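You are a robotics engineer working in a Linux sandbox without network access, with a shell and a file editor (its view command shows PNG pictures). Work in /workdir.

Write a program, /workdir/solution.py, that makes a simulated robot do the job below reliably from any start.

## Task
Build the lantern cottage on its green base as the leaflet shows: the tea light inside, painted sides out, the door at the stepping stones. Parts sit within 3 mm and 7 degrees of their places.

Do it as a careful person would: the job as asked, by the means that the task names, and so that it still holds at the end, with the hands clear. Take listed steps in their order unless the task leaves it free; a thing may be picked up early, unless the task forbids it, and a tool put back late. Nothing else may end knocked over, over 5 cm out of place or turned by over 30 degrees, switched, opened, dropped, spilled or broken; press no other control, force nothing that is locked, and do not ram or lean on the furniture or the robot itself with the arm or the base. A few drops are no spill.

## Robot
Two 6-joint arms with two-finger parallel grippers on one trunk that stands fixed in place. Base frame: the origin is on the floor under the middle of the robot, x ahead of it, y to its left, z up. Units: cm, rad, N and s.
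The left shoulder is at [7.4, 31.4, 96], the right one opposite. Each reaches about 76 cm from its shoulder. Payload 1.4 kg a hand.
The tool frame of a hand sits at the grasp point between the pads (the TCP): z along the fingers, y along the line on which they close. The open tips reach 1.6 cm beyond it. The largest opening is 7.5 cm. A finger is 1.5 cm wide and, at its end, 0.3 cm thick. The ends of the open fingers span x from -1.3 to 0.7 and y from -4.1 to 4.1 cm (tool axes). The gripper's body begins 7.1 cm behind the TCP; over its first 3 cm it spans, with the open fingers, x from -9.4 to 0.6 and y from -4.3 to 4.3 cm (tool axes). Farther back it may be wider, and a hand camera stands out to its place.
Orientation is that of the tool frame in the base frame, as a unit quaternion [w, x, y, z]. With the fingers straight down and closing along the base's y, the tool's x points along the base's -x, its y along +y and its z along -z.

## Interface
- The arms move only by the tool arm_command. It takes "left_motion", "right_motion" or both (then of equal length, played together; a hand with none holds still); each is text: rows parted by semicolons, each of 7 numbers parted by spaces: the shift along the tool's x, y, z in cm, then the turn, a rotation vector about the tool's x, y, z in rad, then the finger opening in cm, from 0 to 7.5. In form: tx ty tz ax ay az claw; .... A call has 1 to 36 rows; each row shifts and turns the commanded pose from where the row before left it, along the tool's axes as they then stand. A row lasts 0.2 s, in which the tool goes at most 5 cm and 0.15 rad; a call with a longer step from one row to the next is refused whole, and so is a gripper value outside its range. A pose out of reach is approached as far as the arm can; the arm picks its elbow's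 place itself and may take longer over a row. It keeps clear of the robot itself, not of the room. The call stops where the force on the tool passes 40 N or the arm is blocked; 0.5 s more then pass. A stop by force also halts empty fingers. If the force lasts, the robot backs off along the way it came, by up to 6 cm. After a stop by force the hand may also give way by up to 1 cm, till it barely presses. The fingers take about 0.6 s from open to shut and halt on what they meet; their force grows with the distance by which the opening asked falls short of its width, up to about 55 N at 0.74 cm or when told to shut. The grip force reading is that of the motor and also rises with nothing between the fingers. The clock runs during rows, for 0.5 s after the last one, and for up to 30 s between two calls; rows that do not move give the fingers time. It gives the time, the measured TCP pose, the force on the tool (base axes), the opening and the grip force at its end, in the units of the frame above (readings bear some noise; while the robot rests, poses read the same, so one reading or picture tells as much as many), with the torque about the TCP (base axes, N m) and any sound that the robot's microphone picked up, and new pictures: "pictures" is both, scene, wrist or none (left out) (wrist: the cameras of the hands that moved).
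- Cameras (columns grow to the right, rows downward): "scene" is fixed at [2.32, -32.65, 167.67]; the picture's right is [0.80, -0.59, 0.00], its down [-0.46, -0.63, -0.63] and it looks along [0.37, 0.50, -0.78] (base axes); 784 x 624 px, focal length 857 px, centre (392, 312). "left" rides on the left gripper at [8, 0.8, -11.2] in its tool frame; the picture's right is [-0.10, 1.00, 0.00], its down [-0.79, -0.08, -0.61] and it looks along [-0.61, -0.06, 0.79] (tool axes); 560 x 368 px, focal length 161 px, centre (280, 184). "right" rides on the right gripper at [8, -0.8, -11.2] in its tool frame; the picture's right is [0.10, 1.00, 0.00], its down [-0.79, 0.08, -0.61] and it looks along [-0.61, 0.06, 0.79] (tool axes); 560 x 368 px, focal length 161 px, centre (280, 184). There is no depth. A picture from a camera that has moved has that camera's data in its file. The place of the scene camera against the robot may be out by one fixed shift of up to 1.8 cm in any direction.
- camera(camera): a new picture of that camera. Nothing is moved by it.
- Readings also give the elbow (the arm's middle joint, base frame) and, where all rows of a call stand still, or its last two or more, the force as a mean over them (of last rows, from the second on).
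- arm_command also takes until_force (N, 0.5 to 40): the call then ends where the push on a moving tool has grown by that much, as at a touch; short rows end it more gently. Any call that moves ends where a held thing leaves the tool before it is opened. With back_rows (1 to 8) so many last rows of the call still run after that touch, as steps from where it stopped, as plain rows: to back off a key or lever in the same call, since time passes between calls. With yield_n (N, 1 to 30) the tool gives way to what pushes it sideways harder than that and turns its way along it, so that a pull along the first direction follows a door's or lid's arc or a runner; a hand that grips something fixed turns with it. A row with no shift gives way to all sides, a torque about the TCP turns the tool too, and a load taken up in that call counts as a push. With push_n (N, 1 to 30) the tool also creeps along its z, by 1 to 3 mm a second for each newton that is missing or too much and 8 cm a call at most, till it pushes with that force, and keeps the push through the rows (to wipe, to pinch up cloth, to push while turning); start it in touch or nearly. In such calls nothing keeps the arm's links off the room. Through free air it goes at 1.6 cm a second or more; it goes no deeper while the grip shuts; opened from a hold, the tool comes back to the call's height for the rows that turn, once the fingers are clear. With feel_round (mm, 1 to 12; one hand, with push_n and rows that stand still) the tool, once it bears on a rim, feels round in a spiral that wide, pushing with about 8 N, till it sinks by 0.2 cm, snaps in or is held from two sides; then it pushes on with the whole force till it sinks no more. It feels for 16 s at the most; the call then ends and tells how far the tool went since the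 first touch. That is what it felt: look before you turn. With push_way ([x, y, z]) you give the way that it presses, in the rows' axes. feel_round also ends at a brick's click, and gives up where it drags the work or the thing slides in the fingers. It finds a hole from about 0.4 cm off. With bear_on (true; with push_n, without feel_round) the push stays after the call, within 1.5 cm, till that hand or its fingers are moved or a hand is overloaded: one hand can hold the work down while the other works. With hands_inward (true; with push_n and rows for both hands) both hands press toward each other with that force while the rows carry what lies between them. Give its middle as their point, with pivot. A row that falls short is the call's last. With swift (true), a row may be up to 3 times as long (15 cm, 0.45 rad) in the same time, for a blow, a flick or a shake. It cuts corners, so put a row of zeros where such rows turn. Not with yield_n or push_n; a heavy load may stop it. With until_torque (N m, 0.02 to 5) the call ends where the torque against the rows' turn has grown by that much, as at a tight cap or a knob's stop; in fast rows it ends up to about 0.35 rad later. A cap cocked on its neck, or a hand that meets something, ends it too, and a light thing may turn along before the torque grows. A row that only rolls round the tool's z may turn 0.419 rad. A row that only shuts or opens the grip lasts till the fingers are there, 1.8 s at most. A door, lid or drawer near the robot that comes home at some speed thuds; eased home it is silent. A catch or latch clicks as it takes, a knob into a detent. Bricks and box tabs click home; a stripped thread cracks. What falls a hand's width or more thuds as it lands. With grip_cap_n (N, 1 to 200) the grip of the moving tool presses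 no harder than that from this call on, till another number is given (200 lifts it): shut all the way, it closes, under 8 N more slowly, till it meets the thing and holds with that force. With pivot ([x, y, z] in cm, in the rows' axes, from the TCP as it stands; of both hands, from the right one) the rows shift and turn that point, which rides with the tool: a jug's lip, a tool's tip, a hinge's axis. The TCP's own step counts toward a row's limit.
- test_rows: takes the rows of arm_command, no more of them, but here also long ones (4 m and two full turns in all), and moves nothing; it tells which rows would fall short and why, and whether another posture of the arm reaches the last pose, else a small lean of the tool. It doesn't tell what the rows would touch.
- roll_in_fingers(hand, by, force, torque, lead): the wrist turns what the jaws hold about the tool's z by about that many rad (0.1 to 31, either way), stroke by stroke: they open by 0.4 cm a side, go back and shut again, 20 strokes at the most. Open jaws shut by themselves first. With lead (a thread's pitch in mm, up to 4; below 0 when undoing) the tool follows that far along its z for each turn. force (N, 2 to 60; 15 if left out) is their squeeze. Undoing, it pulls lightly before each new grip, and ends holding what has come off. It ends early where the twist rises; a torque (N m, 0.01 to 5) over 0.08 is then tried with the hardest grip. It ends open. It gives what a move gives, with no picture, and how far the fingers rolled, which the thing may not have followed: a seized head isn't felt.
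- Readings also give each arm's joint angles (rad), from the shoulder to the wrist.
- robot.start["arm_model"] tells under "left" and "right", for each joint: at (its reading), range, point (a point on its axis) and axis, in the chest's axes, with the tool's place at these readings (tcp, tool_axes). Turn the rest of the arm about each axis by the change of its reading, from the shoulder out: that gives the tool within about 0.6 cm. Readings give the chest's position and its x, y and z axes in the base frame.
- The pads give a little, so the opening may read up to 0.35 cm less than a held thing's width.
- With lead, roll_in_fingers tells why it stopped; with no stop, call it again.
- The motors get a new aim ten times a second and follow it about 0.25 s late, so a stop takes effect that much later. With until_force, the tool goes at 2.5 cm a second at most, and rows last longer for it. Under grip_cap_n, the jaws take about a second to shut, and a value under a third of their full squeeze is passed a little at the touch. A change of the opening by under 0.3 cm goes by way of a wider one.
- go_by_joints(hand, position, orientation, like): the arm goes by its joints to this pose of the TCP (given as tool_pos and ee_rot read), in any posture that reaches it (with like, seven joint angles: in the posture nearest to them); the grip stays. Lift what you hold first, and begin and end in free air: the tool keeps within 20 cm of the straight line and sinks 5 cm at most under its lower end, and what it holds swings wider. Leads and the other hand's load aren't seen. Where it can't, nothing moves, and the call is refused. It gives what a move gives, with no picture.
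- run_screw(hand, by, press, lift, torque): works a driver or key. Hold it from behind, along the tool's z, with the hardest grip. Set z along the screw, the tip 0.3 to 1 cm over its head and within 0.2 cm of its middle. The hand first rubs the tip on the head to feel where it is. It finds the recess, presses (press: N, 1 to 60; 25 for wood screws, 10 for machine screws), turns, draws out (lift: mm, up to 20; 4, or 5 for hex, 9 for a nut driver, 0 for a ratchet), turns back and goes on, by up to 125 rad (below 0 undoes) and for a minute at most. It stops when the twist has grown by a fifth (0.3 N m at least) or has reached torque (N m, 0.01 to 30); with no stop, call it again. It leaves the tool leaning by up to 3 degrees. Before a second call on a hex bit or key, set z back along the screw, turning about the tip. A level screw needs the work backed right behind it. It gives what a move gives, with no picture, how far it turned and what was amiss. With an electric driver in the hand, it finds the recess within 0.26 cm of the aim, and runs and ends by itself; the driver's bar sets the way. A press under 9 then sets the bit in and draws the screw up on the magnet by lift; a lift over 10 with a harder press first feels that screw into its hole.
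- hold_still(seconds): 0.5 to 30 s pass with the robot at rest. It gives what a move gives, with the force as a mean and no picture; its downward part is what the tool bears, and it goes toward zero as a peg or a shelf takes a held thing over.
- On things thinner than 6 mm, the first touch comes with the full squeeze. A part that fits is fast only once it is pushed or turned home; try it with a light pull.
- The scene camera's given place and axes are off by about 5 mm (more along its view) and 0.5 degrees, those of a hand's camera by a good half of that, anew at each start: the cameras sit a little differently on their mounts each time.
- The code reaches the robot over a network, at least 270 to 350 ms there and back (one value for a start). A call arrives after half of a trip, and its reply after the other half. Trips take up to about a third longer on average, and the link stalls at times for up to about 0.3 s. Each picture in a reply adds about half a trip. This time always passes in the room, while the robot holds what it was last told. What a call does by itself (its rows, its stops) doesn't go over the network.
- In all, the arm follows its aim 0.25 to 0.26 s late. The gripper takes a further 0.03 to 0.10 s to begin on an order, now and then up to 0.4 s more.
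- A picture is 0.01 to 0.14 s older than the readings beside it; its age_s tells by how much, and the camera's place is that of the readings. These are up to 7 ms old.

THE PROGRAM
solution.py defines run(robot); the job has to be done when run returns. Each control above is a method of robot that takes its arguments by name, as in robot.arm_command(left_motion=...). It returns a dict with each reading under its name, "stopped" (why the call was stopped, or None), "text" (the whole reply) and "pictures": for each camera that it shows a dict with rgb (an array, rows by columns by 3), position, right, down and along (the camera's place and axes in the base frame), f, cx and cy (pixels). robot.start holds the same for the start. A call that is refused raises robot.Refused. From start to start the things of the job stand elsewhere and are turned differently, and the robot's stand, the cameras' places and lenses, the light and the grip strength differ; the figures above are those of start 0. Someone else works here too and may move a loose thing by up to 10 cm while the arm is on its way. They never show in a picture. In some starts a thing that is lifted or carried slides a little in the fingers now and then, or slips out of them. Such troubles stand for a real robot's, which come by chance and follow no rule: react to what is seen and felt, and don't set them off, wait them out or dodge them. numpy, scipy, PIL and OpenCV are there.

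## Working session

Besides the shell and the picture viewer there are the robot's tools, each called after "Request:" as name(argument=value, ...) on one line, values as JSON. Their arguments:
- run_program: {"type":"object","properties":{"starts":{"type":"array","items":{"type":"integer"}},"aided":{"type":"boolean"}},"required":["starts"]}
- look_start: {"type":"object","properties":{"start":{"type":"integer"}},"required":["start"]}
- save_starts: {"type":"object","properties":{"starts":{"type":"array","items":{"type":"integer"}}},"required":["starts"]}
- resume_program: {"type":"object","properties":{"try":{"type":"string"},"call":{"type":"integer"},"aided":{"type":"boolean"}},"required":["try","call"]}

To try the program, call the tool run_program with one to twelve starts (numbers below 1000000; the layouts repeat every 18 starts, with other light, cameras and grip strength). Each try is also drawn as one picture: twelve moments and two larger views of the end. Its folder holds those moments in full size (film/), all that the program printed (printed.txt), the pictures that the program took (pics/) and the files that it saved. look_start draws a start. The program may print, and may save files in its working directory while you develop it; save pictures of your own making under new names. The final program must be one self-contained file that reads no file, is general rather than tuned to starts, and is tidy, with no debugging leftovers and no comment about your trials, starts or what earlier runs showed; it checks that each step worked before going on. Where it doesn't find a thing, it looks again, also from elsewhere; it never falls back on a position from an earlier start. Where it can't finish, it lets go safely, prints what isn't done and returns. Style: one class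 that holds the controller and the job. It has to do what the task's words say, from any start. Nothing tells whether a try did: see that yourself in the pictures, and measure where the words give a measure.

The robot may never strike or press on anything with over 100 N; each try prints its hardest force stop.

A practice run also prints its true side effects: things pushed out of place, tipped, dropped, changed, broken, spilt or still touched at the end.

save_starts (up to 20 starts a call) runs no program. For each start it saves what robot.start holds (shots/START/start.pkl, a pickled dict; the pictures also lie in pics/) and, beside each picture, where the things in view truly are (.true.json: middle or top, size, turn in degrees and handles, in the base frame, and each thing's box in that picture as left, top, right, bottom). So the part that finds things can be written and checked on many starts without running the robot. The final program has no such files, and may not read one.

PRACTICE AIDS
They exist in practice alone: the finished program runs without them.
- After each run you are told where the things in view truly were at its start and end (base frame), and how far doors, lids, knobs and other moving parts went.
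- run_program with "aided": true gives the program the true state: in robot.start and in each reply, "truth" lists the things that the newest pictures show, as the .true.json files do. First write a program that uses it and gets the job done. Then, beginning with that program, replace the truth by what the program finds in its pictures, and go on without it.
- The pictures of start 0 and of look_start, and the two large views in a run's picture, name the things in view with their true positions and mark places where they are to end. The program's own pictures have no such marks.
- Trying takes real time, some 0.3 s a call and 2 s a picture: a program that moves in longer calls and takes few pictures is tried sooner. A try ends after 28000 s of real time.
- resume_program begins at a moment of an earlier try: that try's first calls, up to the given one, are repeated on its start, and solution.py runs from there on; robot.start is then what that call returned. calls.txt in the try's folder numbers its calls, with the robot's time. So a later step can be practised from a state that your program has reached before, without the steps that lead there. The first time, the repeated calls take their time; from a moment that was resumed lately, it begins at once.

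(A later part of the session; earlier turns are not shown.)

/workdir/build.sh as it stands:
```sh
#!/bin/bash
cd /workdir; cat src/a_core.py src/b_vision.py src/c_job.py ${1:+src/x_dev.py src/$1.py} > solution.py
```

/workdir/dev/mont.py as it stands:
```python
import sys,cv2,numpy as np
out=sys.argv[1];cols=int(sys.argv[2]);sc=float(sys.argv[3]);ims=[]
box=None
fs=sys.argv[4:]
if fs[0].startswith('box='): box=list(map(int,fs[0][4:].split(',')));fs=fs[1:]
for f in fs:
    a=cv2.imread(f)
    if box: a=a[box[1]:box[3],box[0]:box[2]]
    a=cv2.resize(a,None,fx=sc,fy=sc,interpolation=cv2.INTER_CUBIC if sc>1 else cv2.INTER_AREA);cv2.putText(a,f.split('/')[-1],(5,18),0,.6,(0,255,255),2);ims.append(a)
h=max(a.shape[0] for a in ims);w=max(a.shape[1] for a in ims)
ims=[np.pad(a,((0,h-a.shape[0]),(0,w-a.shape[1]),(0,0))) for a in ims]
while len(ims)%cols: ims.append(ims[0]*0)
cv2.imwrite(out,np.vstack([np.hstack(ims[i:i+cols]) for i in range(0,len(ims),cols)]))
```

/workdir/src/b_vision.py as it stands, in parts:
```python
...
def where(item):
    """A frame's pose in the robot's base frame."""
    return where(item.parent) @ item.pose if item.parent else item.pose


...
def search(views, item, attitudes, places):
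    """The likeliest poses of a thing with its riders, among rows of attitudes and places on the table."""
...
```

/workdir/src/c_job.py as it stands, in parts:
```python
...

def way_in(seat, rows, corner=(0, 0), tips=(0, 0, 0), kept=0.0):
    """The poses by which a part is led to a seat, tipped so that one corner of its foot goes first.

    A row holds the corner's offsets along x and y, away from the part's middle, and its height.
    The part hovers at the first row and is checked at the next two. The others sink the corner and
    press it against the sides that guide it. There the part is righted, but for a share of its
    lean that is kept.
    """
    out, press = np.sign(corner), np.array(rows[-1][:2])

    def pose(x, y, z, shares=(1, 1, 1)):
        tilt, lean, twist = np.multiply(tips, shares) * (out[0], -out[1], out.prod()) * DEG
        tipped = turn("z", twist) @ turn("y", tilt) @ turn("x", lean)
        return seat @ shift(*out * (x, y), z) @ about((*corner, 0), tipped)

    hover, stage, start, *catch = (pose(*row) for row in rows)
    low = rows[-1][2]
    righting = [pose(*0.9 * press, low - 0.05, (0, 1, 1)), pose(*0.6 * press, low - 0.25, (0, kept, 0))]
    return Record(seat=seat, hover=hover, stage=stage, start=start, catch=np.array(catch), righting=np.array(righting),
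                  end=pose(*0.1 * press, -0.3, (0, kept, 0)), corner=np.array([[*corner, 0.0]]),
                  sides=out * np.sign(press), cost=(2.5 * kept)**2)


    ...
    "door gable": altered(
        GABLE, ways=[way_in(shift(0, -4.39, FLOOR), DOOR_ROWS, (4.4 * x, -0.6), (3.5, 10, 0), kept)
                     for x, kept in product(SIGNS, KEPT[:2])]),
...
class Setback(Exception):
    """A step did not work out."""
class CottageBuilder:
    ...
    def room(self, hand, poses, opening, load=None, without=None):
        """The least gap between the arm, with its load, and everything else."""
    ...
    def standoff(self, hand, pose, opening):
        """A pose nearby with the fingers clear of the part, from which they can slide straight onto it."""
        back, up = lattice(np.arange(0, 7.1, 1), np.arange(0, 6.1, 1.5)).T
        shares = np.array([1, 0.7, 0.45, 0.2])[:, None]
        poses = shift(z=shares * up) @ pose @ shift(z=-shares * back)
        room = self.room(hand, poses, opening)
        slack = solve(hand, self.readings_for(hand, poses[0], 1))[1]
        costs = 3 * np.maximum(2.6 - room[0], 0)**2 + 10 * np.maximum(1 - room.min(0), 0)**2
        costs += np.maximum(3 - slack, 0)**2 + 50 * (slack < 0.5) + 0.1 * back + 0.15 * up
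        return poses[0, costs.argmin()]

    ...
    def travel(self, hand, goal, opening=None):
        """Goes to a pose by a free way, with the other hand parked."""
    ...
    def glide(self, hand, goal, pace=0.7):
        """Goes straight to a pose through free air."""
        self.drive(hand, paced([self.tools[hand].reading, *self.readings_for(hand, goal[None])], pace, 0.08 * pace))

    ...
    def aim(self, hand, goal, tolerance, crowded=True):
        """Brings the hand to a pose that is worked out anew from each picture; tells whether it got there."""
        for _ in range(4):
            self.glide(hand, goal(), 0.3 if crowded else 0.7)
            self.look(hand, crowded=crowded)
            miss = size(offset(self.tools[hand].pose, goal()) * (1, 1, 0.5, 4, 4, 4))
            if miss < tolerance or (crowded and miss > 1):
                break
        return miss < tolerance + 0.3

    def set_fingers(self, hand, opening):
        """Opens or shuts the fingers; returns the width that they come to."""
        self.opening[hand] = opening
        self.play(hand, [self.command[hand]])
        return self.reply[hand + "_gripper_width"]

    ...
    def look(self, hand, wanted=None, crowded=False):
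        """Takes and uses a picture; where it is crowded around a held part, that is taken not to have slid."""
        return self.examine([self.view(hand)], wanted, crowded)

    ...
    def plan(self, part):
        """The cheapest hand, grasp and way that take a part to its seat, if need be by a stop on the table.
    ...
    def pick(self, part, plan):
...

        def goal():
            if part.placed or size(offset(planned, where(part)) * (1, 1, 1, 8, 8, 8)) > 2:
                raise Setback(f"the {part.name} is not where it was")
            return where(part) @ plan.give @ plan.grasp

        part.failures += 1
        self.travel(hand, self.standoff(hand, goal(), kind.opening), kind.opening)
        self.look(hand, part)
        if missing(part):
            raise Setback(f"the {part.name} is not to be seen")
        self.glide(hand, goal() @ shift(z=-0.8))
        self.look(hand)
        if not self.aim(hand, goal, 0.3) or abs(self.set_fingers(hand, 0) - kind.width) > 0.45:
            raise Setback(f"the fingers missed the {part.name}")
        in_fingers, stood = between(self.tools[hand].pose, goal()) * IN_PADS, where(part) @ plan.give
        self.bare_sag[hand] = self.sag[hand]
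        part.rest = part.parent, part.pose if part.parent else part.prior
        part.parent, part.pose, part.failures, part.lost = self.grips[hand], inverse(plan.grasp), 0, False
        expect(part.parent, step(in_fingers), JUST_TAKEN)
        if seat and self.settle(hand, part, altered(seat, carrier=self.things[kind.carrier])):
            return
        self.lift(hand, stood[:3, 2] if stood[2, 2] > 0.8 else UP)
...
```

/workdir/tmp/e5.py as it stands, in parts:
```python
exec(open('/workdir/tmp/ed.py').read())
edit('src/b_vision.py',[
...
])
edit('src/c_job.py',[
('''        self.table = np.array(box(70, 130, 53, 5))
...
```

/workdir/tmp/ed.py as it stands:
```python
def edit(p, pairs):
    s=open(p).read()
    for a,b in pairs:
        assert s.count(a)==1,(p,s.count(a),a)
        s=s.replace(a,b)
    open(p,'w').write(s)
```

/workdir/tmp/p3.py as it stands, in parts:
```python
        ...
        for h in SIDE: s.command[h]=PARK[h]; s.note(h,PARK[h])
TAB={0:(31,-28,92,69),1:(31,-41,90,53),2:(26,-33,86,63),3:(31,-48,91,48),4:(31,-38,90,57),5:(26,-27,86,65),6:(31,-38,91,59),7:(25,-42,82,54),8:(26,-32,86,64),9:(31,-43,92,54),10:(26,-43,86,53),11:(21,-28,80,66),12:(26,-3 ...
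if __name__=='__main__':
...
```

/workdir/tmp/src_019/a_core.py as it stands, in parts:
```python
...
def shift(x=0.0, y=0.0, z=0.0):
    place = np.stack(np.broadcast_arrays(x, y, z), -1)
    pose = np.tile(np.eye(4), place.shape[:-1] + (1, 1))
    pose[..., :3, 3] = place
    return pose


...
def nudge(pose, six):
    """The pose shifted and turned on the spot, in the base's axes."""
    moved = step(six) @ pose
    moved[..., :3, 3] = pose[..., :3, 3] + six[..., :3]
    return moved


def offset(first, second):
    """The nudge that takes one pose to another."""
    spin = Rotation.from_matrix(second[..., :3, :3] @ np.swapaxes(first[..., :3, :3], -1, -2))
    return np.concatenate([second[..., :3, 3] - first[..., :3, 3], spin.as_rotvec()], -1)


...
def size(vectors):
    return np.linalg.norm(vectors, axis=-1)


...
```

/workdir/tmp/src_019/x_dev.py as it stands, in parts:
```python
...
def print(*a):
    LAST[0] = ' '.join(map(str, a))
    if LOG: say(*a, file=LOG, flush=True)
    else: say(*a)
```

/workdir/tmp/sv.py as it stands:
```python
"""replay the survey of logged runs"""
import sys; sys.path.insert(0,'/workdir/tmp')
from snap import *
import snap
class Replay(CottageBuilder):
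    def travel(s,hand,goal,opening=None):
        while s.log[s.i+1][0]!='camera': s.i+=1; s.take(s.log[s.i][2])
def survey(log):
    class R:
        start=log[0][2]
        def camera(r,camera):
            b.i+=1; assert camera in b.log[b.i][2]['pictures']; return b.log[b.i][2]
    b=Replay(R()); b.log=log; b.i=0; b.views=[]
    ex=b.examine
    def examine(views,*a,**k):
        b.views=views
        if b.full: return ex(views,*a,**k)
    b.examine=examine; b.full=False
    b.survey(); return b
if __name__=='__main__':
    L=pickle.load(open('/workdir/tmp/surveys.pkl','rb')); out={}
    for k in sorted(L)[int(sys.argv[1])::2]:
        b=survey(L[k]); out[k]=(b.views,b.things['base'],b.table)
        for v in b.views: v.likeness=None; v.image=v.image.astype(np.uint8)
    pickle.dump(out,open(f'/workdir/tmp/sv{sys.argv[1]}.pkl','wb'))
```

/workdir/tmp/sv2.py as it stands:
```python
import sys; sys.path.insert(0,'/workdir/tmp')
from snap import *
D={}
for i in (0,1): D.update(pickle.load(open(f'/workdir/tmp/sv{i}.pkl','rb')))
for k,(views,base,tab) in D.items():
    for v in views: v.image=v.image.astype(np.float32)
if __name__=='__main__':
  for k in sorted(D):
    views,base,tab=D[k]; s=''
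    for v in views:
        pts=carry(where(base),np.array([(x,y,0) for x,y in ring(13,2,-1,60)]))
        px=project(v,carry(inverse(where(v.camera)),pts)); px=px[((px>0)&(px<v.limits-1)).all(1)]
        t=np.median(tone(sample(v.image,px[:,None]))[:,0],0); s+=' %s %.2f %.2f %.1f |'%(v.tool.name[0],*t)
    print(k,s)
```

View /workdir/tmp/m.png

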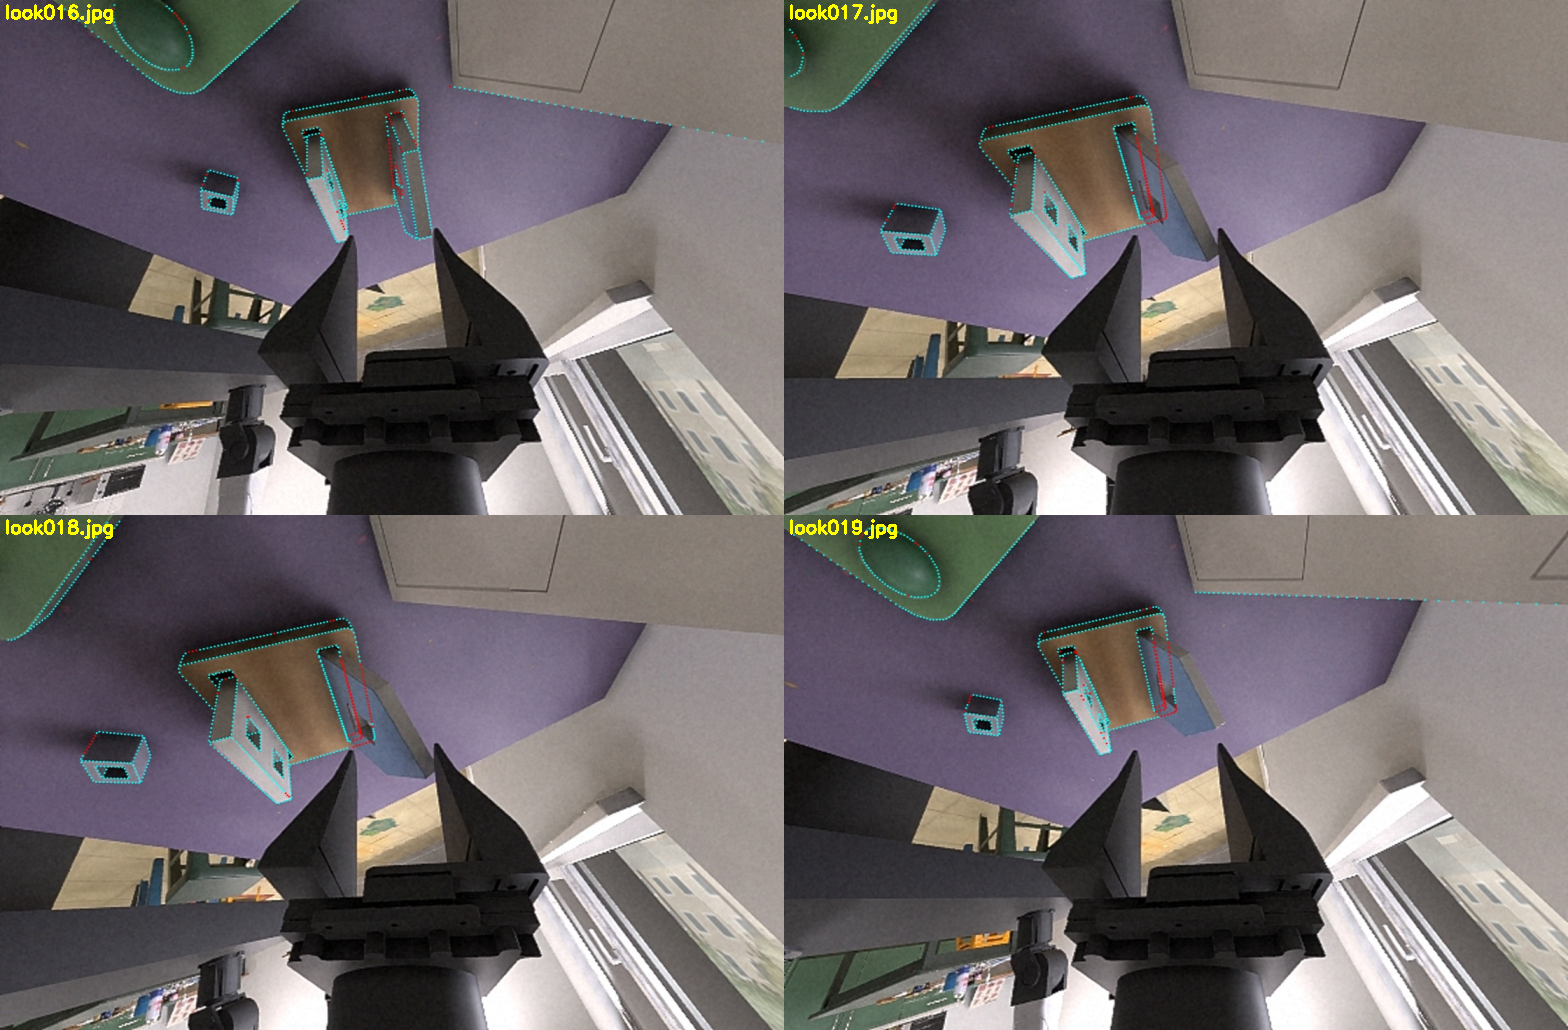

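```bash
cd /workdir; python tmp/v.py 019_start61 63 74 rgt | cut -c1-130; python dev/mont.py tmp/m.png 2 0.7 runs/019_start61/look06{6,7,8,9}.jpg
```

```text
 63 c149 g[.03 .01 -.12 0.2 0.3 -0.2] r[-.92 -1.6 3.7 9.6 3.4 -0.2]
 64 c151 g[.02 .01 -.12 0.1 0.4 -0.1] r[-.61 -.79 1.5 10.6 3.0 -0.6]
 65 c153 g[.02 .01 -.12 0.2 0.4 -0.2] r[-.62 -.91 1.7 10.9 3.4 -0.1]
 66 c155 g[.02 .01 -.11 0.1 0.3 -0.1] r[-.48 -.81 1.4 9.7 3.4 -0.0]
   find base (13,) {} none
 67 c157 g[.02 .01 -.12 0.1 0.4 -0.1] r[.42 .19 .79 9.8 3.6 -0.2] LOST base
   find WG's stand (13,) {} none
 68 c159 g[.02 .01 -.12 0.1 0.4 -0.1] r[.36 .11 .61 9.6 3.8 -0.2] LOST base WG's stand
Setback: the base is not where it was.
 69 c161 g[.02 .02 -.11 0.3 0.3 -0.5] r[.09 .11 3.7 10.0 3.9 0.1]
PLACE DG left way 0 c161
 70 c163 g[.02 .01 -.11 0.3 0.2 -0.4] r[-.97 -1.8 4.3 9.4 -3.7 0.5]
 71 c165 g[.02 .01 -.12 0.1 0.4 -0.0] r[-.78 -1.2 2.0 9.6 -3.9 0.2]
 72 c167 g[.02 .01 -.12 0.1 0.4 -0.0] r[-.51 -.48 1.3 10.2 -3.2 0.3]
 73 c169 g[.03 .01 -.11 0.1 0.3 0.1] r[-.02 -.02 .28 9.9 -4.2 1.8]
   caught True looks 1
 74 c172 g[.02 .01 -.12 0.0 0.5 0.1] r[.02 -.03 -.06 0.2 -0.7 0.5]
   sunk True
  T (52.4 2 80.5 91 0 75.2 85.8)
```

View /workdir/tmp/m.png

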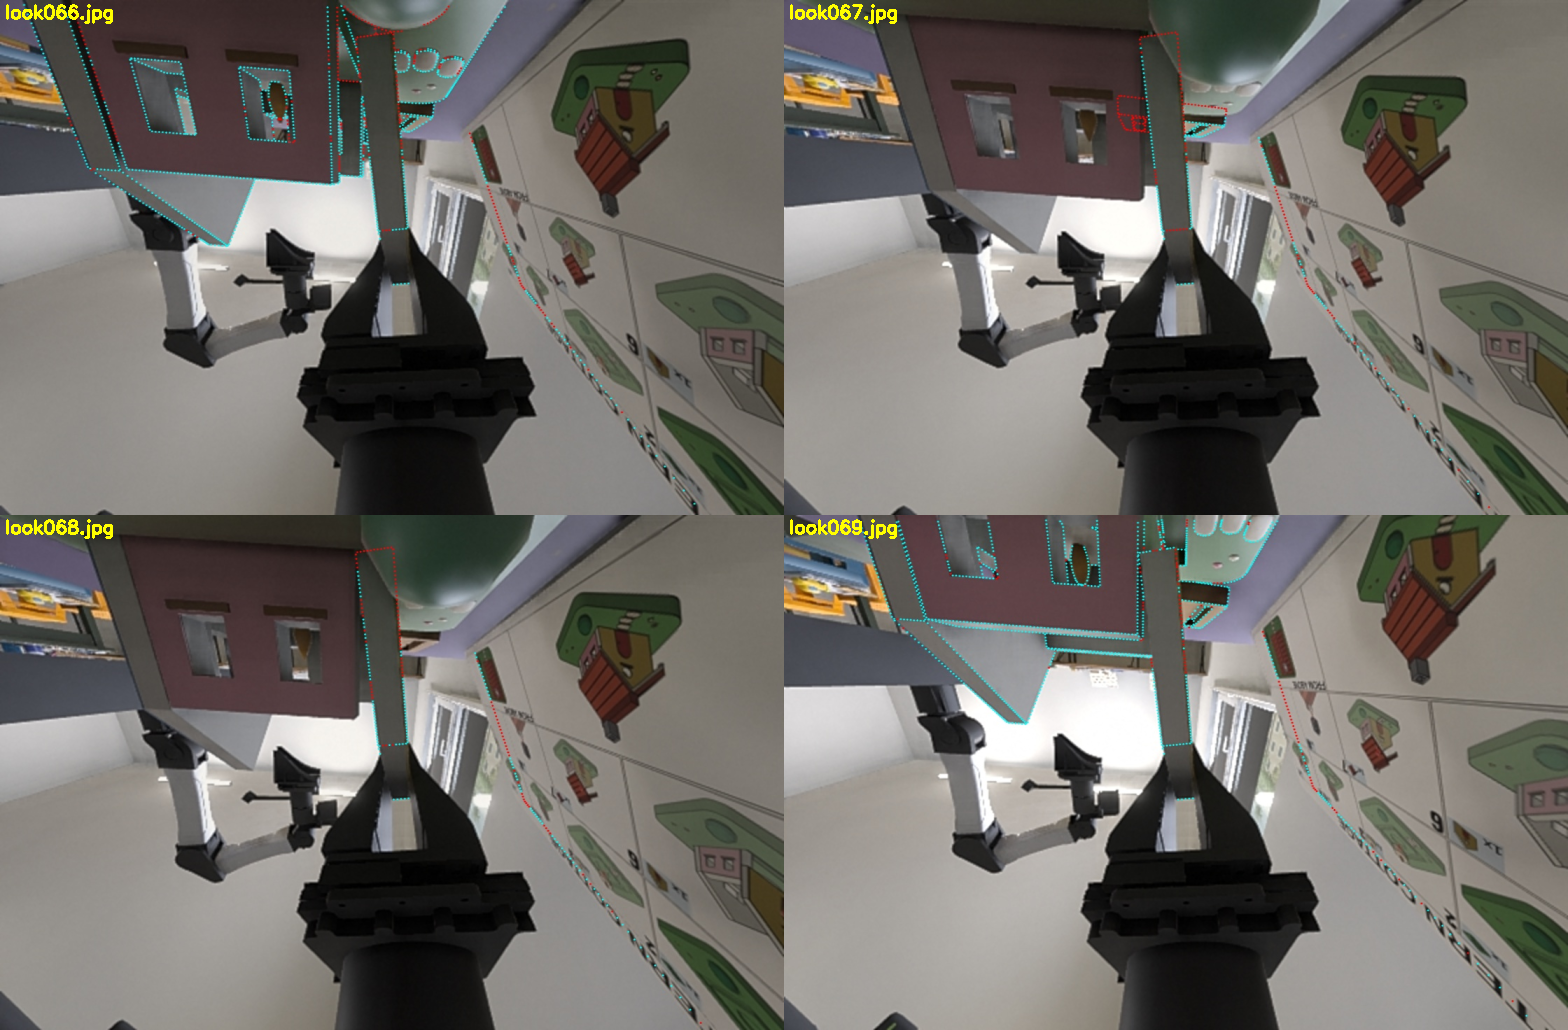

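```bash
cd /workdir; cat > tmp/pl.py <<'EOF'
import re,glob,numpy as np
n=0; lags=[]
for d in sorted(glob.glob('/workdir/runs/01[5-9]_*')):
    txt=open(d+'/dev.txt').read()
    for m in re.finditer(r'PICK ([a-z ]+) (left|right) c\d+\n(.*?)(   fresh|Setback[^\n]*)',txt,re.S):
        looks=[l for l in m[3].split('\n') if l.startswith('  look')]; n+=1
        if len(looks)>1:
            lag=np.array(re.search(r'lag \[([^\]]*)\]',looks[1])[1].split(),float); su=np.array(re.search(r'surp \[([^\]]*)\]',looks[1])[1].split(),float)
            e=(lag-su)*[1,1,.5,.07,.07,.07]; lags.append((np.linalg.norm(e),d[-11:],m[1],m[4][:20]))
        for i,l in enumerate(looks[1:]):
            if 'LOST' in l and m[1] in l[l.index('LOST'):]: print(d[-11:],m[1],i+1,m[4][:50])
print(n); print(*['%.2f %s %s %s'%x for x in sorted(lags)[-12:]],sep='\n')
EOF
python tmp/pl.py
```

```text
019_start59 door gable 1    fresh
019_start59 door gable 2    fresh
019_start65 window gable 1 Setback: the fingers missed the window gable.
019_start65 window gable 2 Setback: the fingers missed the window gable.
409
0.33 018_start54 tea light    fresh
0.33 018_start60 window gable    fresh
0.36 017_start32 window gable    fresh
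0.37 019_start59 roof    fresh
0.39 017_start37 chimney    fresh
0.42 015_start35 chimney    fresh
0.42 018_start55 chimney    fresh
0.43 017_start41 roof    fresh
0.43 015_start26 window gable    fresh
0.44 017_start37 window gable    fresh
0.53 018_start51 chimney    fresh
2.63 019_start65 window gable Setback: the fingers
```

```bash
cd /workdir; cat > tmp/e6.py <<'EOF'
exec(open('/workdir/tmp/ed.py').read())
edit('src/c_job.py',[
('''        costs = 3 * np.maximum(2.6 - room[0], 0)**2 +''','''        costs = 5 * np.maximum(2.6 - room[0], 0)**2 +'''),
('''        def goal():
            if part.placed or size(offset(planned, where(part)) * (1, 1, 1, 8, 8, 8)) > 2:
                raise Setback(f"the {part.name} is not where it was")
            return where(part) @ plan.give @ plan.grasp

        part.failures += 1
        self.travel(hand, self.standoff(hand, goal(), kind.opening), kind.opening)
''','''        def goal():
            if part.placed or size(offset(planned, where(part)) * (1, 1, 1, 8, 8, 8)) > 2:
                raise Setback(f"the {part.name} is not where it was")
            return where(part) @ plan.give @ plan.grasp

        def astride():
            """Nearly the goal, but more evenly around the part, which gives only when the fingers shut."""
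            return nudge(goal(), offset(goal(), where(part) @ plan.grasp) * (0.6, 0.6, 0.6, 0, 0, 0))

        part.failures += 1
        self.travel(hand, self.standoff(hand, astride(), kind.opening), kind.opening)
'''),
('''        self.glide(hand, goal() @ shift(z=-0.8))
        self.look(hand)
        if not self.aim(hand, goal, 0.3) or abs(self.set_fingers(hand, 0) - kind.width) > 0.45:
''','''        there = self.aim(hand, lambda: astride() @ shift(z=-0.8), 0.7, crowded=False) and self.aim(hand, goal, 0.3)
        if not there or abs(self.set_fingers(hand, 0) - kind.width) > 0.45:
'''),
('''            if miss < tolerance or (crowded and miss > 1):''','''            if miss < tolerance or miss > (1 if crowded else 2):'''),
('''def way_in(seat, rows, corner=(0, 0), tips=(0, 0, 0), kept=0.0):''','''def way_in(seat, rows, corner=(0, 0), tips=(0, 0, 0), kept=0.0, brace=None):'''),
('''    press it against the sides that guide it. There the part is righted, but for a share of its
    lean that is kept.
    """
    out, press = np.sign(corner), np.array(rows[-1][:2])
''','''    press it against the sides that guide it. There the part is righted, but for a share of its
    lean that is kept, and braced by the last row's offsets unless others are given.
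    """
    out, (*press, low) = np.sign(corner), rows[-1]
    brace = np.array(brace or press)
'''),
('''    low = rows[-1][2]
    righting = [pose(*0.9 * press, low - 0.05, (0, 1, 1)), pose(*0.6 * press, low - 0.25, (0, kept, 0))]
''','''    righting = [pose(*0.9 * brace, low - 0.05, (0, 1, 1)), pose(*0.6 * brace, low - 0.25, (0, kept, 0))]
'''),
('''end=pose(*0.1 * press, -0.3''','''end=pose(*0.1 * brace, -0.3'''),
('''(4.4 * x, -0.6), (3.5, 10, 0), kept)''','''(4.4 * x, -0.6), (3.5, 10, 0), kept, (0.55, 0.2))'''),
])
EOF
python tmp/e6.py; grep -n "crowded=False\|crowded=True" src/c_job.py | cut -c1-140
```

```text
419:    def aim(self, hand, goal, tolerance, crowded=True):
540:    def examine(self, views, wanted=None, crowded=False):
613:    def look(self, hand, wanted=None, crowded=False):
778:        there = self.aim(hand, lambda: astride() @ shift(z=-0.8), 0.7, crowded=False) and self.aim(hand, goal, 0.3)
821:            self.look(hand, crowded=True)
848:        free = (self.aim(hand, lambda: self.tool_poses(part, way, way.stage), 0.35, crowded=False)
859:        self.look(hand, crowded=True)
```

```bash
cd /workdir; python - <<'EOF'
exec(open('/workdir/tmp/ed.py').read())
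edit('src/c_job.py',[
('''            if miss < tolerance or miss > (1 if crowded else 2):''','''            if miss < tolerance or (crowded and miss > 1):'''),
('''shift(z=-0.8), 0.7, crowded=False) and''','''shift(z=-0.8), 0.7) and'''),
])
EOF
sed -i 's/17:(26,-37,87,59)/17:(31,-28,92,68)/' tmp/p3.py
(python tmp/p3.py 0 1 2 3 4 5 6 7 8 > tmp/p3a.txt 2>&1 &  python tmp/p3.py 9 10 11 12 13 14 15 16 17 > tmp/p3b.txt 2>&1; wait); cat tmp/p3a.txt tmp/p3b.txt | grep -c built;  cat tmp/p3a.txt tmp/p3b.txt | grep -B1 "SO\|slack\|Setback\|Error" | grep -v "^--" | tr '\n' '|' | sed 's/  */ /g'; echo; python tmp/sv.py 0 & python tmp/sv.py 1; wait; python - <<'EOF'
import sys; sys.path.insert(0,'/workdir/tmp')
from sv2 import *
print(D[63][2], D[39][2].ravel(), D[52][2].ravel())
EOF
```

```text
18
 tea light left 2.5 way 0| SO 5.4 0.2| tea light left 4.3 way 1| SO 4.3 -0.1| tea light left 2.4 way 0| SO 4.8 0.2| tea light right 3.6 way 0| SO 6.1 -0.0| window gable right 6.2 way 0| SO 1.3 1.0| roof left 6.4 way None| SO 1.5 1.3| tea light left 3.7 way 7| SO 5.8 -0.0| roof left 9.2 way 0| SO 1.4 0.5| tea light left 3.6 way 0| SO 3.1 -0.0| tea light left 3.1 way 3| SO 5.6 0.0| tea light left 3.1 way 6| SO 4.7 0.0| first wall right 3.6 way 3| SO 2.7 0.4| tea light left 2.4 way 10| SO 5.5 0.2| tea light right 4.3 way 1| SO 4.4 -0.1| window gable left 4.2 way 7| SO 2.8 0.0| tea light right 2.4 way 7| SO 5.3 0.2| roof left 5.3 way None| SO 1.5 1.0| tea light left 2.4 way 1| SO 6.0 0.2| tea light left 3.1 way 0| SO 4.1 0.0| tea light left 3.8 way 0| SO 4.6 -0.0| tea light right 4.6 way 11| SO 4.8 -0.0| first wall right 3.3 way 1| SO 2.5 0.3| tea light right 2.4 way 0| SO 4.6 0.2| tea light left 2.4 way 0| SO 6.0 0.2| window gable right 5.8 way 7| SO 1.7 0.8| tea light left 2.4 way 0| SO 6.1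 0.2|
[[ 31.02 -42.5 ]
 [ 93.01  53.97]] [ 30.58 -47.45  92.78  48.09] [ 26.23 -37.24  87.9   58.94]
```

```bash
cd /workdir; rm tmp/surveys.pkl; ./build.sh e5; rm -rf tmp/src_020; cp -r src tmp/src_020; df -h /workdir | tail -1
```

```text
/dev/vda        252G   14G   68G  17% /
```

Request:
run_program(starts=[63,59,65,68,69,70,71,72,73,74,75,76], aided=true)

```text
start 63: the program ran to its end; ended at 576 s after 266 calls; force stops 0; side effects: none; picture: runs/020_start63/film.png
truly, at the start (base frame, cm): cottage base middle [53.0, 2.0, 76.1], turned -87.0 degrees; door gable middle [62.2, 26.3, 80.0], turned -71.0 degrees; cottage wall middle [55.6, 24.0, 77.7], turned -71.0 degrees; window gable middle [55.8, -17.0, 80.0], turned -79.0 degrees; cottage wall middle [48.9, -18.3, 77.7], turned -79.0 degrees; cottage roof middle [43.0, 28.6, 78.5], turned 164.0 degrees; chimney middle [36.5, -7.5, 75.4], turned 118.0 degrees; electric tea light middle [64.2, -29.7, 75.8], turned -64.0 degrees; slotted stand middle [58.9, 25.2, 74.8], turned -71.0 degrees; slotted stand middle [52.3, -17.6, 74.8], turned -79.0 degrees; door lever middle [13.9, 57.2, 102.1], turned to -0.0 degrees (shut 0.0, open 40.0)
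truly, at the end (base frame, cm): cottage base middle [53.1, 2.0, 76.1], turned -87.0 degrees; door gable middle [49.8, 3.8, 80.5], turned -88.0 degrees; cottage wall middle [54.3, 0.2, 78.2], turned 2.0 degrees; window gable middle [58.6, 4.2, 80.5], turned 92.0 degrees; cottage roof middle [54.1, 4.0, 84.3], turned -88.0 degrees; chimney middle [57.7, 4.1, 89.1], turned 93.0 degrees; electric tea light middle [54.2, 4.1, 77.0], turned -30.0 degrees; door lever middle [13.9, 57.2, 102.1], turned to -0.0 degrees (shut 0.0, open 40.0); slotted stand middle [52.2, -17.7, 74.8], turned -79.0 degrees; slotted stand middle [58.5, 25.1, 74.8], turned -71.0 degrees
truly, parts that move: door lever turns from 0 (shut) to 40 (open) degrees: -0 at the start, -0 to -0 on the way, -0 at the end
The cottage is built. TL ok | WG T ~ ok | SW ok | FW ok | DG ok | R ok | C high high high T ok wall 999 cpu 117

start 59: the program ran to its end; ended at 561 s after 263 calls; force stops 0; side effects: none; picture: runs/020_start59/film.png
truly, at the start (base frame, cm): cottage base middle [47.2, 13.5, 76.1], turned 91.0 degrees; door gable middle [52.0, 35.6, 80.0], turned -69.0 degrees; cottage wall middle [45.5, 33.1, 77.7], turned -69.0 degrees; window gable middle [59.5, -5.5, 80.0], turned -109.0 degrees; cottage wall middle [52.9, -3.2, 77.7], turned -109.0 degrees; cottage roof middle [46.0, 54.8, 78.5], turned -96.0 degrees; chimney middle [40.7, -21.4, 75.4], turned -129.0 degrees; electric tea light middle [44.2, -7.7, 75.8], turned 155.0 degrees; slotted stand middle [48.7, 34.3, 74.8], turned -69.0 degrees; leaflet middle [69.7, 27.5, 87.3], turned -91.0 degrees; slotted stand middle [56.2, -4.3, 74.8], turned -109.0 degrees
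truly, at the end (base frame, cm): cottage base middle [47.2, 13.5, 76.1], turned 91.0 degrees; door gable middle [50.3, 11.5, 80.5], turned 90.0 degrees; cottage wall middle [45.9, 15.3, 78.2], turned -180.0 degrees; window gable middle [41.6, 11.5, 80.5], turned -90.0 degrees; cottage wall middle [45.9, 7.7, 78.2], turned 0.0 degrees; cottage roof middle [46.1, 11.5, 84.3], turned 90.0 degrees; chimney middle [42.5, 11.6, 89.1], turned 1.0 degrees; electric tea light middle [46.1, 11.6, 77.0], turned 118.0 degrees; slotted stand middle [48.7, 34.3, 74.8], turned -69.0 degrees
truly, parts that move: door lever turns from 0 (shut) to 40 (open) degrees: -0 at the start, -0 to -0 on the way, -0 at the end
The cottage is built. TL ok | WG ok | SW ok | FW x ok | DG high T ok | R T ok | ! the chimney is not where it was. | C ok wall 961 cpu 117

start 65: the program ran to its end; ended at 409 s after 187 calls; force stops 0; side effects: none; picture: runs/020_start65/film.png
truly, at the start (base frame, cm): cottage base middle [48.2, 17.7, 76.1], turned -85.0 degrees; door gable middle [53.5, 34.9, 80.0], turned -102.0 degrees; cottage wall middle [46.7, 36.4, 77.7], turned -102.0 degrees; window gable middle [52.9, -3.1, 80.0], turned -106.0 degrees; cottage wall middle [46.2, -1.2, 77.7], turned -106.0 degrees; cottage roof middle [32.6, 37.1, 78.5], turned -15.0 degrees; chimney middle [36.4, 2.1, 75.4], turned -142.0 degrees; electric tea light middle [27.5, 22.4, 75.8], turned -146.0 degrees; slotted stand middle [49.5, -2.2, 74.8], turned -106.0 degrees; slotted stand middle [50.1, 35.6, 74.8], turned -102.0 degrees; leaflet middle [70.4, 20.7, 87.3], turned -94.0 degrees
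truly, at the end (base frame, cm): cottage base middle [48.2, 17.7, 76.1], turned -85.0 degrees; door gable middle [44.9, 19.4, 80.5], turned -85.0 degrees; window gable middle [53.7, 20.2, 80.5], turned 95.0 degrees; cottage wall middle [49.7, 16.0, 78.2], turned 5.0 degrees; cottage roof middle [49.2, 19.8, 84.3], turned -85.0 degrees; chimney middle [52.8, 20.0, 89.1], turned -176.0 degrees; slotted stand middle [50.0, 35.7, 74.8], turned -101.0 degrees
The cottage is built. TL ok | WG high ok | FW ok | SW ok | DG ok | R ok | C ok wall 741 cpu 88

start 68: the program ran to its end; ended at 590 s after 265 calls; force stops 0; side effects: none; picture: runs/020_start68/film.png
truly, at the start (base frame, cm): cottage base middle [48.6, 9.4, 76.1], turned 176.0 degrees; door gable middle [53.5, 28.4, 80.0], turned -113.0 degrees; cottage wall middle [47.1, 31.1, 77.7], turned -113.0 degrees; window gable middle [55.9, -10.6, 80.0], turned -110.0 degrees; cottage wall middle [49.3, -8.3, 77.7], turned -110.0 degrees; cottage roof middle [59.0, 48.4, 78.5], turned -69.0 degrees; chimney middle [35.5, -8.8, 75.4], turned 39.0 degrees; electric tea light middle [43.9, -24.6, 75.8], turned 18.0 degrees; door lever middle [13.9, 62.2, 102.1], turned to -0.0 degrees (shut 0.0, open 40.0); slotted stand middle [52.6, -9.4, 74.8], turned -110.0 degrees; slotted stand middle [50.3, 29.8, 74.8], turned -113.0 degrees; door middle [-15.0, 62.2, 99.9], turned to 0.0 degrees (shut 0.0, open 100.0)
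truly, at the end (base frame, cm): cottage base middle [48.6, 9.4, 76.1], turned 176.0 degrees; door gable middle [50.9, 12.5, 80.5], turned 176.0 degrees; window gable middle [50.3, 3.7, 80.5], turned -4.0 degrees; cottage wall middle [46.7, 8.3, 78.2], turned -94.0 degrees; cottage roof middle [50.6, 8.2, 84.3], turned 176.0 degrees; chimney middle [50.2, 4.7, 89.1], turned 86.0 degrees; slotted stand middle [50.2, 29.8, 74.8], turned -113.0 degrees; slotted stand middle [52.4, -9.4, 74.8], turned -110.0 degrees
truly, parts that move: door lever turns from 0 (shut) to 40 (open) degrees: -0 at the start, -0 to -0 on the way, -0 at the end; door turns from 0 (shut) to 100 (open) degrees: 0 at the start, 0 to 0 on the way, 0 at the end
The cottage is built. TL ok | WG T ok UNSEATED ok | SW ok | FW ~ ~ T ok | ! aim the chimney is not where it was. | DG ok | R ~ ok | C ok wall 995 cpu 115

start 69: the program ran to its end; ended at 565 s after 258 calls; force stops 0; side effects: none; picture: runs/020_start69/film.png
truly, at the start (base frame, cm): cottage base middle [43.6, -5.8, 76.1], turned 89.0 degrees; door gable middle [57.1, 10.8, 80.0], turned -89.0 degrees; cottage wall middle [50.1, 10.7, 77.7], turned -89.0 degrees; window gable middle [56.2, -24.8, 80.0], turned -91.0 degrees; cottage wall middle [49.2, -24.6, 77.7], turned -91.0 degrees; cottage roof middle [39.2, 17.6, 78.5], turned -155.0 degrees; chimney middle [38.0, -19.5, 75.4], turned 6.0 degrees; electric tea light middle [31.3, -30.6, 75.8], turned -68.0 degrees; slotted stand middle [52.7, -24.7, 74.8], turned -91.0 degrees; slotted stand middle [53.6, 10.7, 74.8], turned -89.0 degrees
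truly, at the end (base frame, cm): cottage base middle [43.6, -5.8, 76.1], turned 89.0 degrees; door gable middle [46.7, -7.9, 80.5], turned 89.0 degrees; cottage wall middle [42.2, -11.6, 78.2], turned -1.0 degrees; window gable middle [37.9, -7.7, 80.5], turned -91.0 degrees; cottage roof middle [42.4, -7.8, 84.3], turned 89.0 degrees; chimney middle [38.9, -7.6, 89.0], turned -1.0 degrees; slotted stand middle [52.7, -24.7, 74.8], turned -91.0 degrees; slotted stand middle [53.2, 10.8, 74.8], turned -89.0 degrees
truly, parts that move: door lever turns from 0 (shut) to 40 (open) degrees: -0 at the start, -0 to -0 on the way, -0 at the end
The cottage is built. TL ok | WG ok | FW ok | SW ok | DG T high x high T ok | R ok | C ok wall 976 cpu 132

start 70: the program ran to its end; ended at 443 s after 194 calls; force stops 0; side effects: none; picture: runs/020_start70/film.png
truly, at the start (base frame, cm): cottage base middle [48.6, 5.3, 76.1], turned -23.0 degrees; door gable middle [55.3, 27.0, 80.0], turned -95.0 degrees; cottage wall middle [48.4, 27.6, 77.7], turned -95.0 degrees; window gable middle [56.4, -17.2, 80.0], turned -118.0 degrees; cottage wall middle [50.2, -13.9, 77.7], turned -118.0 degrees; cottage roof middle [38.6, 42.7, 78.5], turned -36.0 degrees; chimney middle [40.6, -11.3, 75.4], turned 26.0 degrees; electric tea light middle [31.9, -2.6, 75.8], turned -119.0 degrees; slotted stand middle [53.3, -15.5, 74.8], turned -118.0 degrees; slotted stand middle [51.8, 27.3, 74.8], turned -95.0 degrees; leaflet middle [73.0, 9.5, 87.3], turned -92.0 degrees
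truly, at the end (base frame, cm): cottage base middle [48.6, 5.3, 76.1], turned -23.0 degrees; door gable middle [45.5, 3.1, 80.5], turned -23.0 degrees; window gable middle [49.0, 11.3, 80.5], turned 157.0 degrees; cottage wall middle [43.8, 8.8, 78.2], turned -113.0 degrees; cottage roof middle [47.2, 7.1, 84.3], turned -23.0 degrees; chimney middle [48.6, 10.4, 89.1], turned 67.0 degrees; slotted stand middle [51.7, 27.3, 74.8], turned -95.0 degrees; slotted stand middle [53.1, -15.5, 74.8], turned -117.0 degrees
truly, parts that move: door lever turns from 0 (shut) to 40 (open) degrees: -0 at the start, -0 to -0 on the way, -0 at the end
The cottage is built. ! the tea light is not where it was. | TL ok | WG ok | FW ok | SW ok | DG high ok | R ok | C ok wall 781 cpu 95

start 71: the program ran to its end; ended at 488 s after 231 calls; force stops 0; side effects: none; picture: runs/020_start71/film.png
truly, at the start (base frame, cm): cottage base middle [44.3, 15.1, 76.1], turned 94.0 degrees; door gable middle [61.0, 39.9, 80.0], turned -90.0 degrees; cottage wall middle [54.0, 40.0, 77.7], turned -90.0 degrees; window gable middle [59.4, -4.3, 80.0], turned -96.0 degrees; cottage wall middle [52.5, -3.6, 77.7], turned -96.0 degrees; cottage roof middle [53.1, 56.5, 78.5], turned 176.0 degrees; chimney middle [40.3, -13.8, 75.4], turned 5.0 degrees; electric tea light middle [39.6, -3.7, 75.8], turned 119.0 degrees; slotted stand middle [57.5, 40.0, 74.8], turned -90.0 degrees; slotted stand middle [56.0, -4.0, 74.8], turned -96.0 degrees; leaflet middle [76.7, 23.4, 87.3], turned -89.0 degrees
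truly, at the end (base frame, cm): cottage base middle [44.3, 15.1, 76.1], turned 94.0 degrees; door gable middle [47.6, 13.3, 80.5], turned 95.0 degrees; cottage wall middle [43.5, 9.2, 78.2], turned 4.0 degrees; window gable middle [38.8, 12.7, 80.5], turned -86.0 degrees; cottage roof middle [43.3, 13.0, 84.3], turned 94.0 degrees; chimney middle [39.7, 12.8, 89.1], turned 95.0 degrees; electric tea light middle [43.3, 13.0, 77.0], turned -27.0 degrees; door lever middle [13.9, 72.2, 102.1], turned to -0.0 degrees (shut 0.0, open 40.0); slotted stand middle [57.2, 40.0, 74.8], turned -90.0 degrees
truly, parts that move: door lever turns from 0 (shut) to 40 (open) degrees: -0 at the start, -0 to -0 on the way, -0 at the end
The cottage is built. TL ok | ! the window gable slid down as it was lifted. | WG high high ok | SW ok | FW ok | DG ok | R ok | C ok wall 812 cpu 87

start 72: the program ran to its end; ended at 499 s after 225 calls; force stops 0; side effects: none; picture: runs/020_start72/film.png
truly, at the start (base frame, cm): cottage base middle [44.3, 15.6, 76.1], turned 101.0 degrees; door gable middle [56.1, 36.3, 80.0], turned -80.0 degrees; cottage wall middle [49.2, 35.1, 77.7], turned -80.0 degrees; window gable middle [54.5, -2.1, 80.0], turned -87.0 degrees; cottage wall middle [47.5, -2.4, 77.7], turned -87.0 degrees; cottage roof middle [43.2, 53.2, 78.5], turned -67.0 degrees; chimney middle [62.2, -0.5, 75.4], turned 0.0 degrees; electric tea light middle [38.0, -7.1, 75.8], turned 29.0 degrees; door lever middle [13.9, 72.2, 102.1], turned to -0.0 degrees (shut 0.0, open 40.0); slotted stand middle [52.6, 35.7, 74.8], turned -80.0 degrees; door middle [-15.0, 72.2, 99.9], turned to 0.0 degrees (shut 0.0, open 100.0)
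truly, at the end (base frame, cm): cottage base middle [44.3, 15.6, 76.1], turned 101.0 degrees; door gable middle [47.9, 14.3, 80.5], turned 101.0 degrees; window gable middle [39.2, 12.6, 80.5], turned -79.0 degrees; cottage wall middle [44.2, 9.6, 78.2], turned 11.0 degrees; cottage roof middle [43.6, 13.5, 84.3], turned 101.0 degrees; chimney middle [40.1, 12.9, 89.0], turned 10.0 degrees; slotted stand middle [52.5, 35.7, 74.8], turned -80.0 degrees; door lever middle [13.9, 72.2, 102.1], turned to -0.0 degrees (shut 0.0, open 40.0)
truly, parts that move: door lever turns from 0 (shut) to 40 (open) degrees: -0 at the start, -0 to -0 on the way, -0 at the end; door turns from 0 (shut) to 100 (open) degrees: 0 at the start, 0 to 0 on the way, 0 at the end
The cottage is built. TL ok | WG ~ ok | SW ok | FW ok | DG ok | R T ~ ok | C ok wall 810 cpu 91

start 73: the program ran to its end; ended at 753 s after 364 calls; force stops 0; side effects: none; picture: runs/020_start73/film.png
truly, at the start (base frame, cm): cottage base middle [54.1, 2.1, 76.1], turned -102.0 degrees; door gable middle [55.2, 22.0, 80.0], turned -111.0 degrees; cottage wall middle [48.7, 24.5, 77.7], turned -111.0 degrees; window gable middle [61.8, -19.2, 80.0], turned -97.0 degrees; cottage wall middle [54.8, -18.3, 77.7], turned -97.0 degrees; cottage roof middle [50.2, 44.4, 78.5], turned -68.0 degrees; chimney middle [40.2, -0.8, 75.4], turned -42.0 degrees; electric tea light middle [44.0, -17.3, 75.8], turned -74.0 degrees; slotted stand middle [52.0, 23.3, 74.8], turned -111.0 degrees; slotted stand middle [58.3, -18.7, 74.8], turned -97.0 degrees
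truly, at the end (base frame, cm): cottage base middle [54.1, 2.1, 76.1], turned -102.0 degrees; door gable middle [51.5, 4.7, 80.5], turned -102.0 degrees; cottage wall middle [55.0, 0.1, 78.2], turned -12.0 degrees; window gable middle [60.0, 2.9, 80.5], turned 78.0 degrees; cottage roof middle [55.9, 3.8, 84.3], turned -102.0 degrees; chimney middle [59.5, 3.0, 89.0], turned -12.0 degrees; slotted stand middle [51.9, 23.3, 74.8], turned -111.0 degrees; slotted stand middle [57.9, -18.7, 74.8], turned -98.0 degrees
truly, parts that move: door lever turns from 0 (shut) to 40 (open) degrees: -0 at the start, -0 to -0 on the way, -0 at the end
The cottage is built. TL high high ok | WG T x ~ x high ~ T x ok | FW ok | SW ok | DG ok | ! the fingers missed the roof. | R ok | C x ok wall 1261 cpu 148

start 74: the program ran to its end; ended at 390 s after 179 calls; force stops 0; side effects: none; picture: runs/020_start74/film.png
truly, at the start (base frame, cm): cottage base middle [44.1, 12.8, 76.1], turned 178.0 degrees; door gable middle [55.6, 32.7, 80.0], turned -99.0 degrees; cottage wall middle [48.7, 33.7, 77.7], turned -99.0 degrees; window gable middle [56.6, -3.3, 80.0], turned -90.0 degrees; cottage wall middle [49.6, -3.2, 77.7], turned -90.0 degrees; cottage roof middle [36.6, 51.1, 78.5], turned -146.0 degrees; chimney middle [50.5, -17.9, 75.4], turned -142.0 degrees; electric tea light middle [40.0, -1.7, 75.8], turned 161.0 degrees; slotted stand middle [53.1, -3.3, 74.8], turned -90.0 degrees; slotted stand middle [52.1, 33.2, 74.8], turned -99.0 degrees
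truly, at the end (base frame, cm): cottage base middle [37.5, 10.7, 76.1], turned 176.0 degrees; door gable middle [39.8, 13.8, 80.5], turned 176.0 degrees; window gable middle [39.1, 4.9, 80.5], turned -4.0 degrees; cottage wall middle [35.6, 9.5, 78.2], turned -94.0 degrees; cottage roof middle [39.5, 9.4, 84.3], turned 176.0 degrees; chimney middle [39.3, 5.8, 89.1], turned -97.0 degrees; electric tea light middle [39.4, 9.3, 77.0], turned -111.0 degrees; slotted stand middle [52.1, 33.2, 74.8], turned -99.0 degrees
truly, parts that move: door lever turns from 0 (shut) to 40 (open) degrees: -0 at the start, -0 to -0 on the way, -0 at the end
The cottage is built. TL ok | WG ok UNSEATED + | ! the window gable is not where it was. | SW ok | FW ok | DG ok | R ~ ok | C ok wall 698 cpu 86

start 75: the program ran to its end; ended at 381 s after 167 calls; force stops 0; side effects: none; picture: runs/020_start75/film.png
truly, at the start (base frame, cm): cottage base middle [51.9, -2.6, 76.1], turned -167.0 degrees; door gable middle [50.8, 18.2, 80.0], turned -88.0 degrees; cottage wall middle [43.8, 18.0, 77.7], turned -88.0 degrees; window gable middle [60.1, -22.8, 80.0], turned -95.0 degrees; cottage wall middle [53.1, -22.2, 77.7], turned -95.0 degrees; cottage roof middle [44.8, 33.0, 78.5], turned 178.0 degrees; chimney middle [37.9, -12.0, 75.4], turned 53.0 degrees; electric tea light middle [38.9, -24.9, 75.8], turned 150.0 degrees; slotted stand middle [47.3, 18.1, 74.8], turned -88.0 degrees; slotted stand middle [56.6, -22.5, 74.8], turned -95.0 degrees; door lever middle [13.9, 52.2, 102.1], turned to -0.0 degrees (shut 0.0, open 40.0)
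truly, at the end (base frame, cm): cottage base middle [51.9, -2.6, 76.1], turned -167.0 degrees; door gable middle [50.8, 18.2, 80.0], turned -88.0 degrees; cottage wall middle [50.4, -4.3, 78.2], turned -77.0 degrees; window gable middle [55.2, -7.6, 80.5], turned 13.0 degrees; cottage wall middle [38.2, 15.5, 74.6], turned -79.0 degrees; cottage roof middle [44.8, 33.0, 78.5], turned 178.0 degrees; chimney middle [37.9, -12.0, 75.4], turned 53.0 degrees; electric tea light middle [54.0, -3.3, 77.0], turned -137.0 degrees; door lever middle [13.9, 52.2, 102.1], turned to -0.0 degrees (shut 0.0, open 40.0); slotted stand middle [47.3, 18.1, 74.8], turned -88.0 degrees; slotted stand middle [56.4, -22.5, 74.8], turned -95.0 degrees; door middle [-15.0, 52.2, 99.9], turned to 0.0 degrees (shut 0.0, open 100.0)
truly, parts that move: door lever turns from 0 (shut) to 40 (open) degrees: -0 at the start, -0 to -0 on the way, -0 at the end; door turns from 0 (shut) to 100 (open) degrees: 0 at the start, 0 to 0 on the way, 0 at the end
Not in place: first wall, door gable, roof, chimney. TL ok | WG T x ok | SW ~ ok | FW T | ! the first wall slipped out of the fingers. the first wall is out of reach. the first wall is out of reach. the first wall is out of reach. the first wall is out of reach. the first wall is out of reach. the first wall is out of reach. the first wall is out of reach. the first wall is out of reach. the first wall is out of reach. the first wall is out of reach. the first wall is out of reach. the first wall is out of reach. the first wall is out of reach. th wall 673 cpu 99

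start 76: the program ran to its end; ended at 545 s after 242 calls; force stops 0; side effects: none; picture: runs/020_start76/film.png
truly, at the start (base frame, cm): cottage base middle [53.7, 8.5, 76.1], turned -86.0 degrees; door gable middle [56.7, 25.1, 80.0], turned -90.0 degrees; cottage wall middle [49.7, 25.0, 77.7], turned -90.0 degrees; window gable middle [54.0, -14.9, 80.0], turned -127.0 degrees; cottage wall middle [48.4, -10.7, 77.7], turned -127.0 degrees; cottage roof middle [62.0, 41.9, 78.5], turned -174.0 degrees; chimney middle [62.5, -23.9, 75.4], turned 97.0 degrees; electric tea light middle [52.3, -30.8, 75.8], turned 31.0 degrees; door lever middle [13.9, 62.2, 102.1], turned to -0.0 degrees (shut 0.0, open 40.0); slotted stand middle [53.2, 25.0, 74.8], turned -90.0 degrees; door middle [-15.0, 62.2, 99.9], turned to 0.0 degrees (shut 0.0, open 100.0)
truly, at the end (base frame, cm): cottage base middle [53.7, 8.5, 76.1], turned -86.0 degrees; door gable middle [50.4, 10.3, 80.5], turned -85.0 degrees; cottage wall middle [55.1, 6.8, 78.2], turned 4.0 degrees; window gable middle [59.2, 10.9, 80.5], turned 94.0 degrees; cottage roof middle [54.7, 10.6, 84.3], turned -86.0 degrees; chimney middle [58.3, 10.7, 89.1], turned -177.0 degrees; door lever middle [13.9, 62.2, 102.1], turned to -0.0 degrees (shut 0.0, open 40.0); slotted stand middle [52.9, 25.1, 74.8], turned -90.0 degrees; slotted stand middle [51.1, -12.9, 74.8], turned -127.0 degrees
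truly, parts that move: door lever turns from 0 (shut) to 40 (open) degrees: -0 at the start, -0 to -0 on the way, -0 at the end; door turns from 0 (shut) to 100 (open) degrees: 0 at the start, 0 to 0 on the way, 0 at the end
The cottage is built. C T ok | TL T ok | WG T ok | SW ok | FW ok | DG ok | R ok wall 913 cpu 117
```

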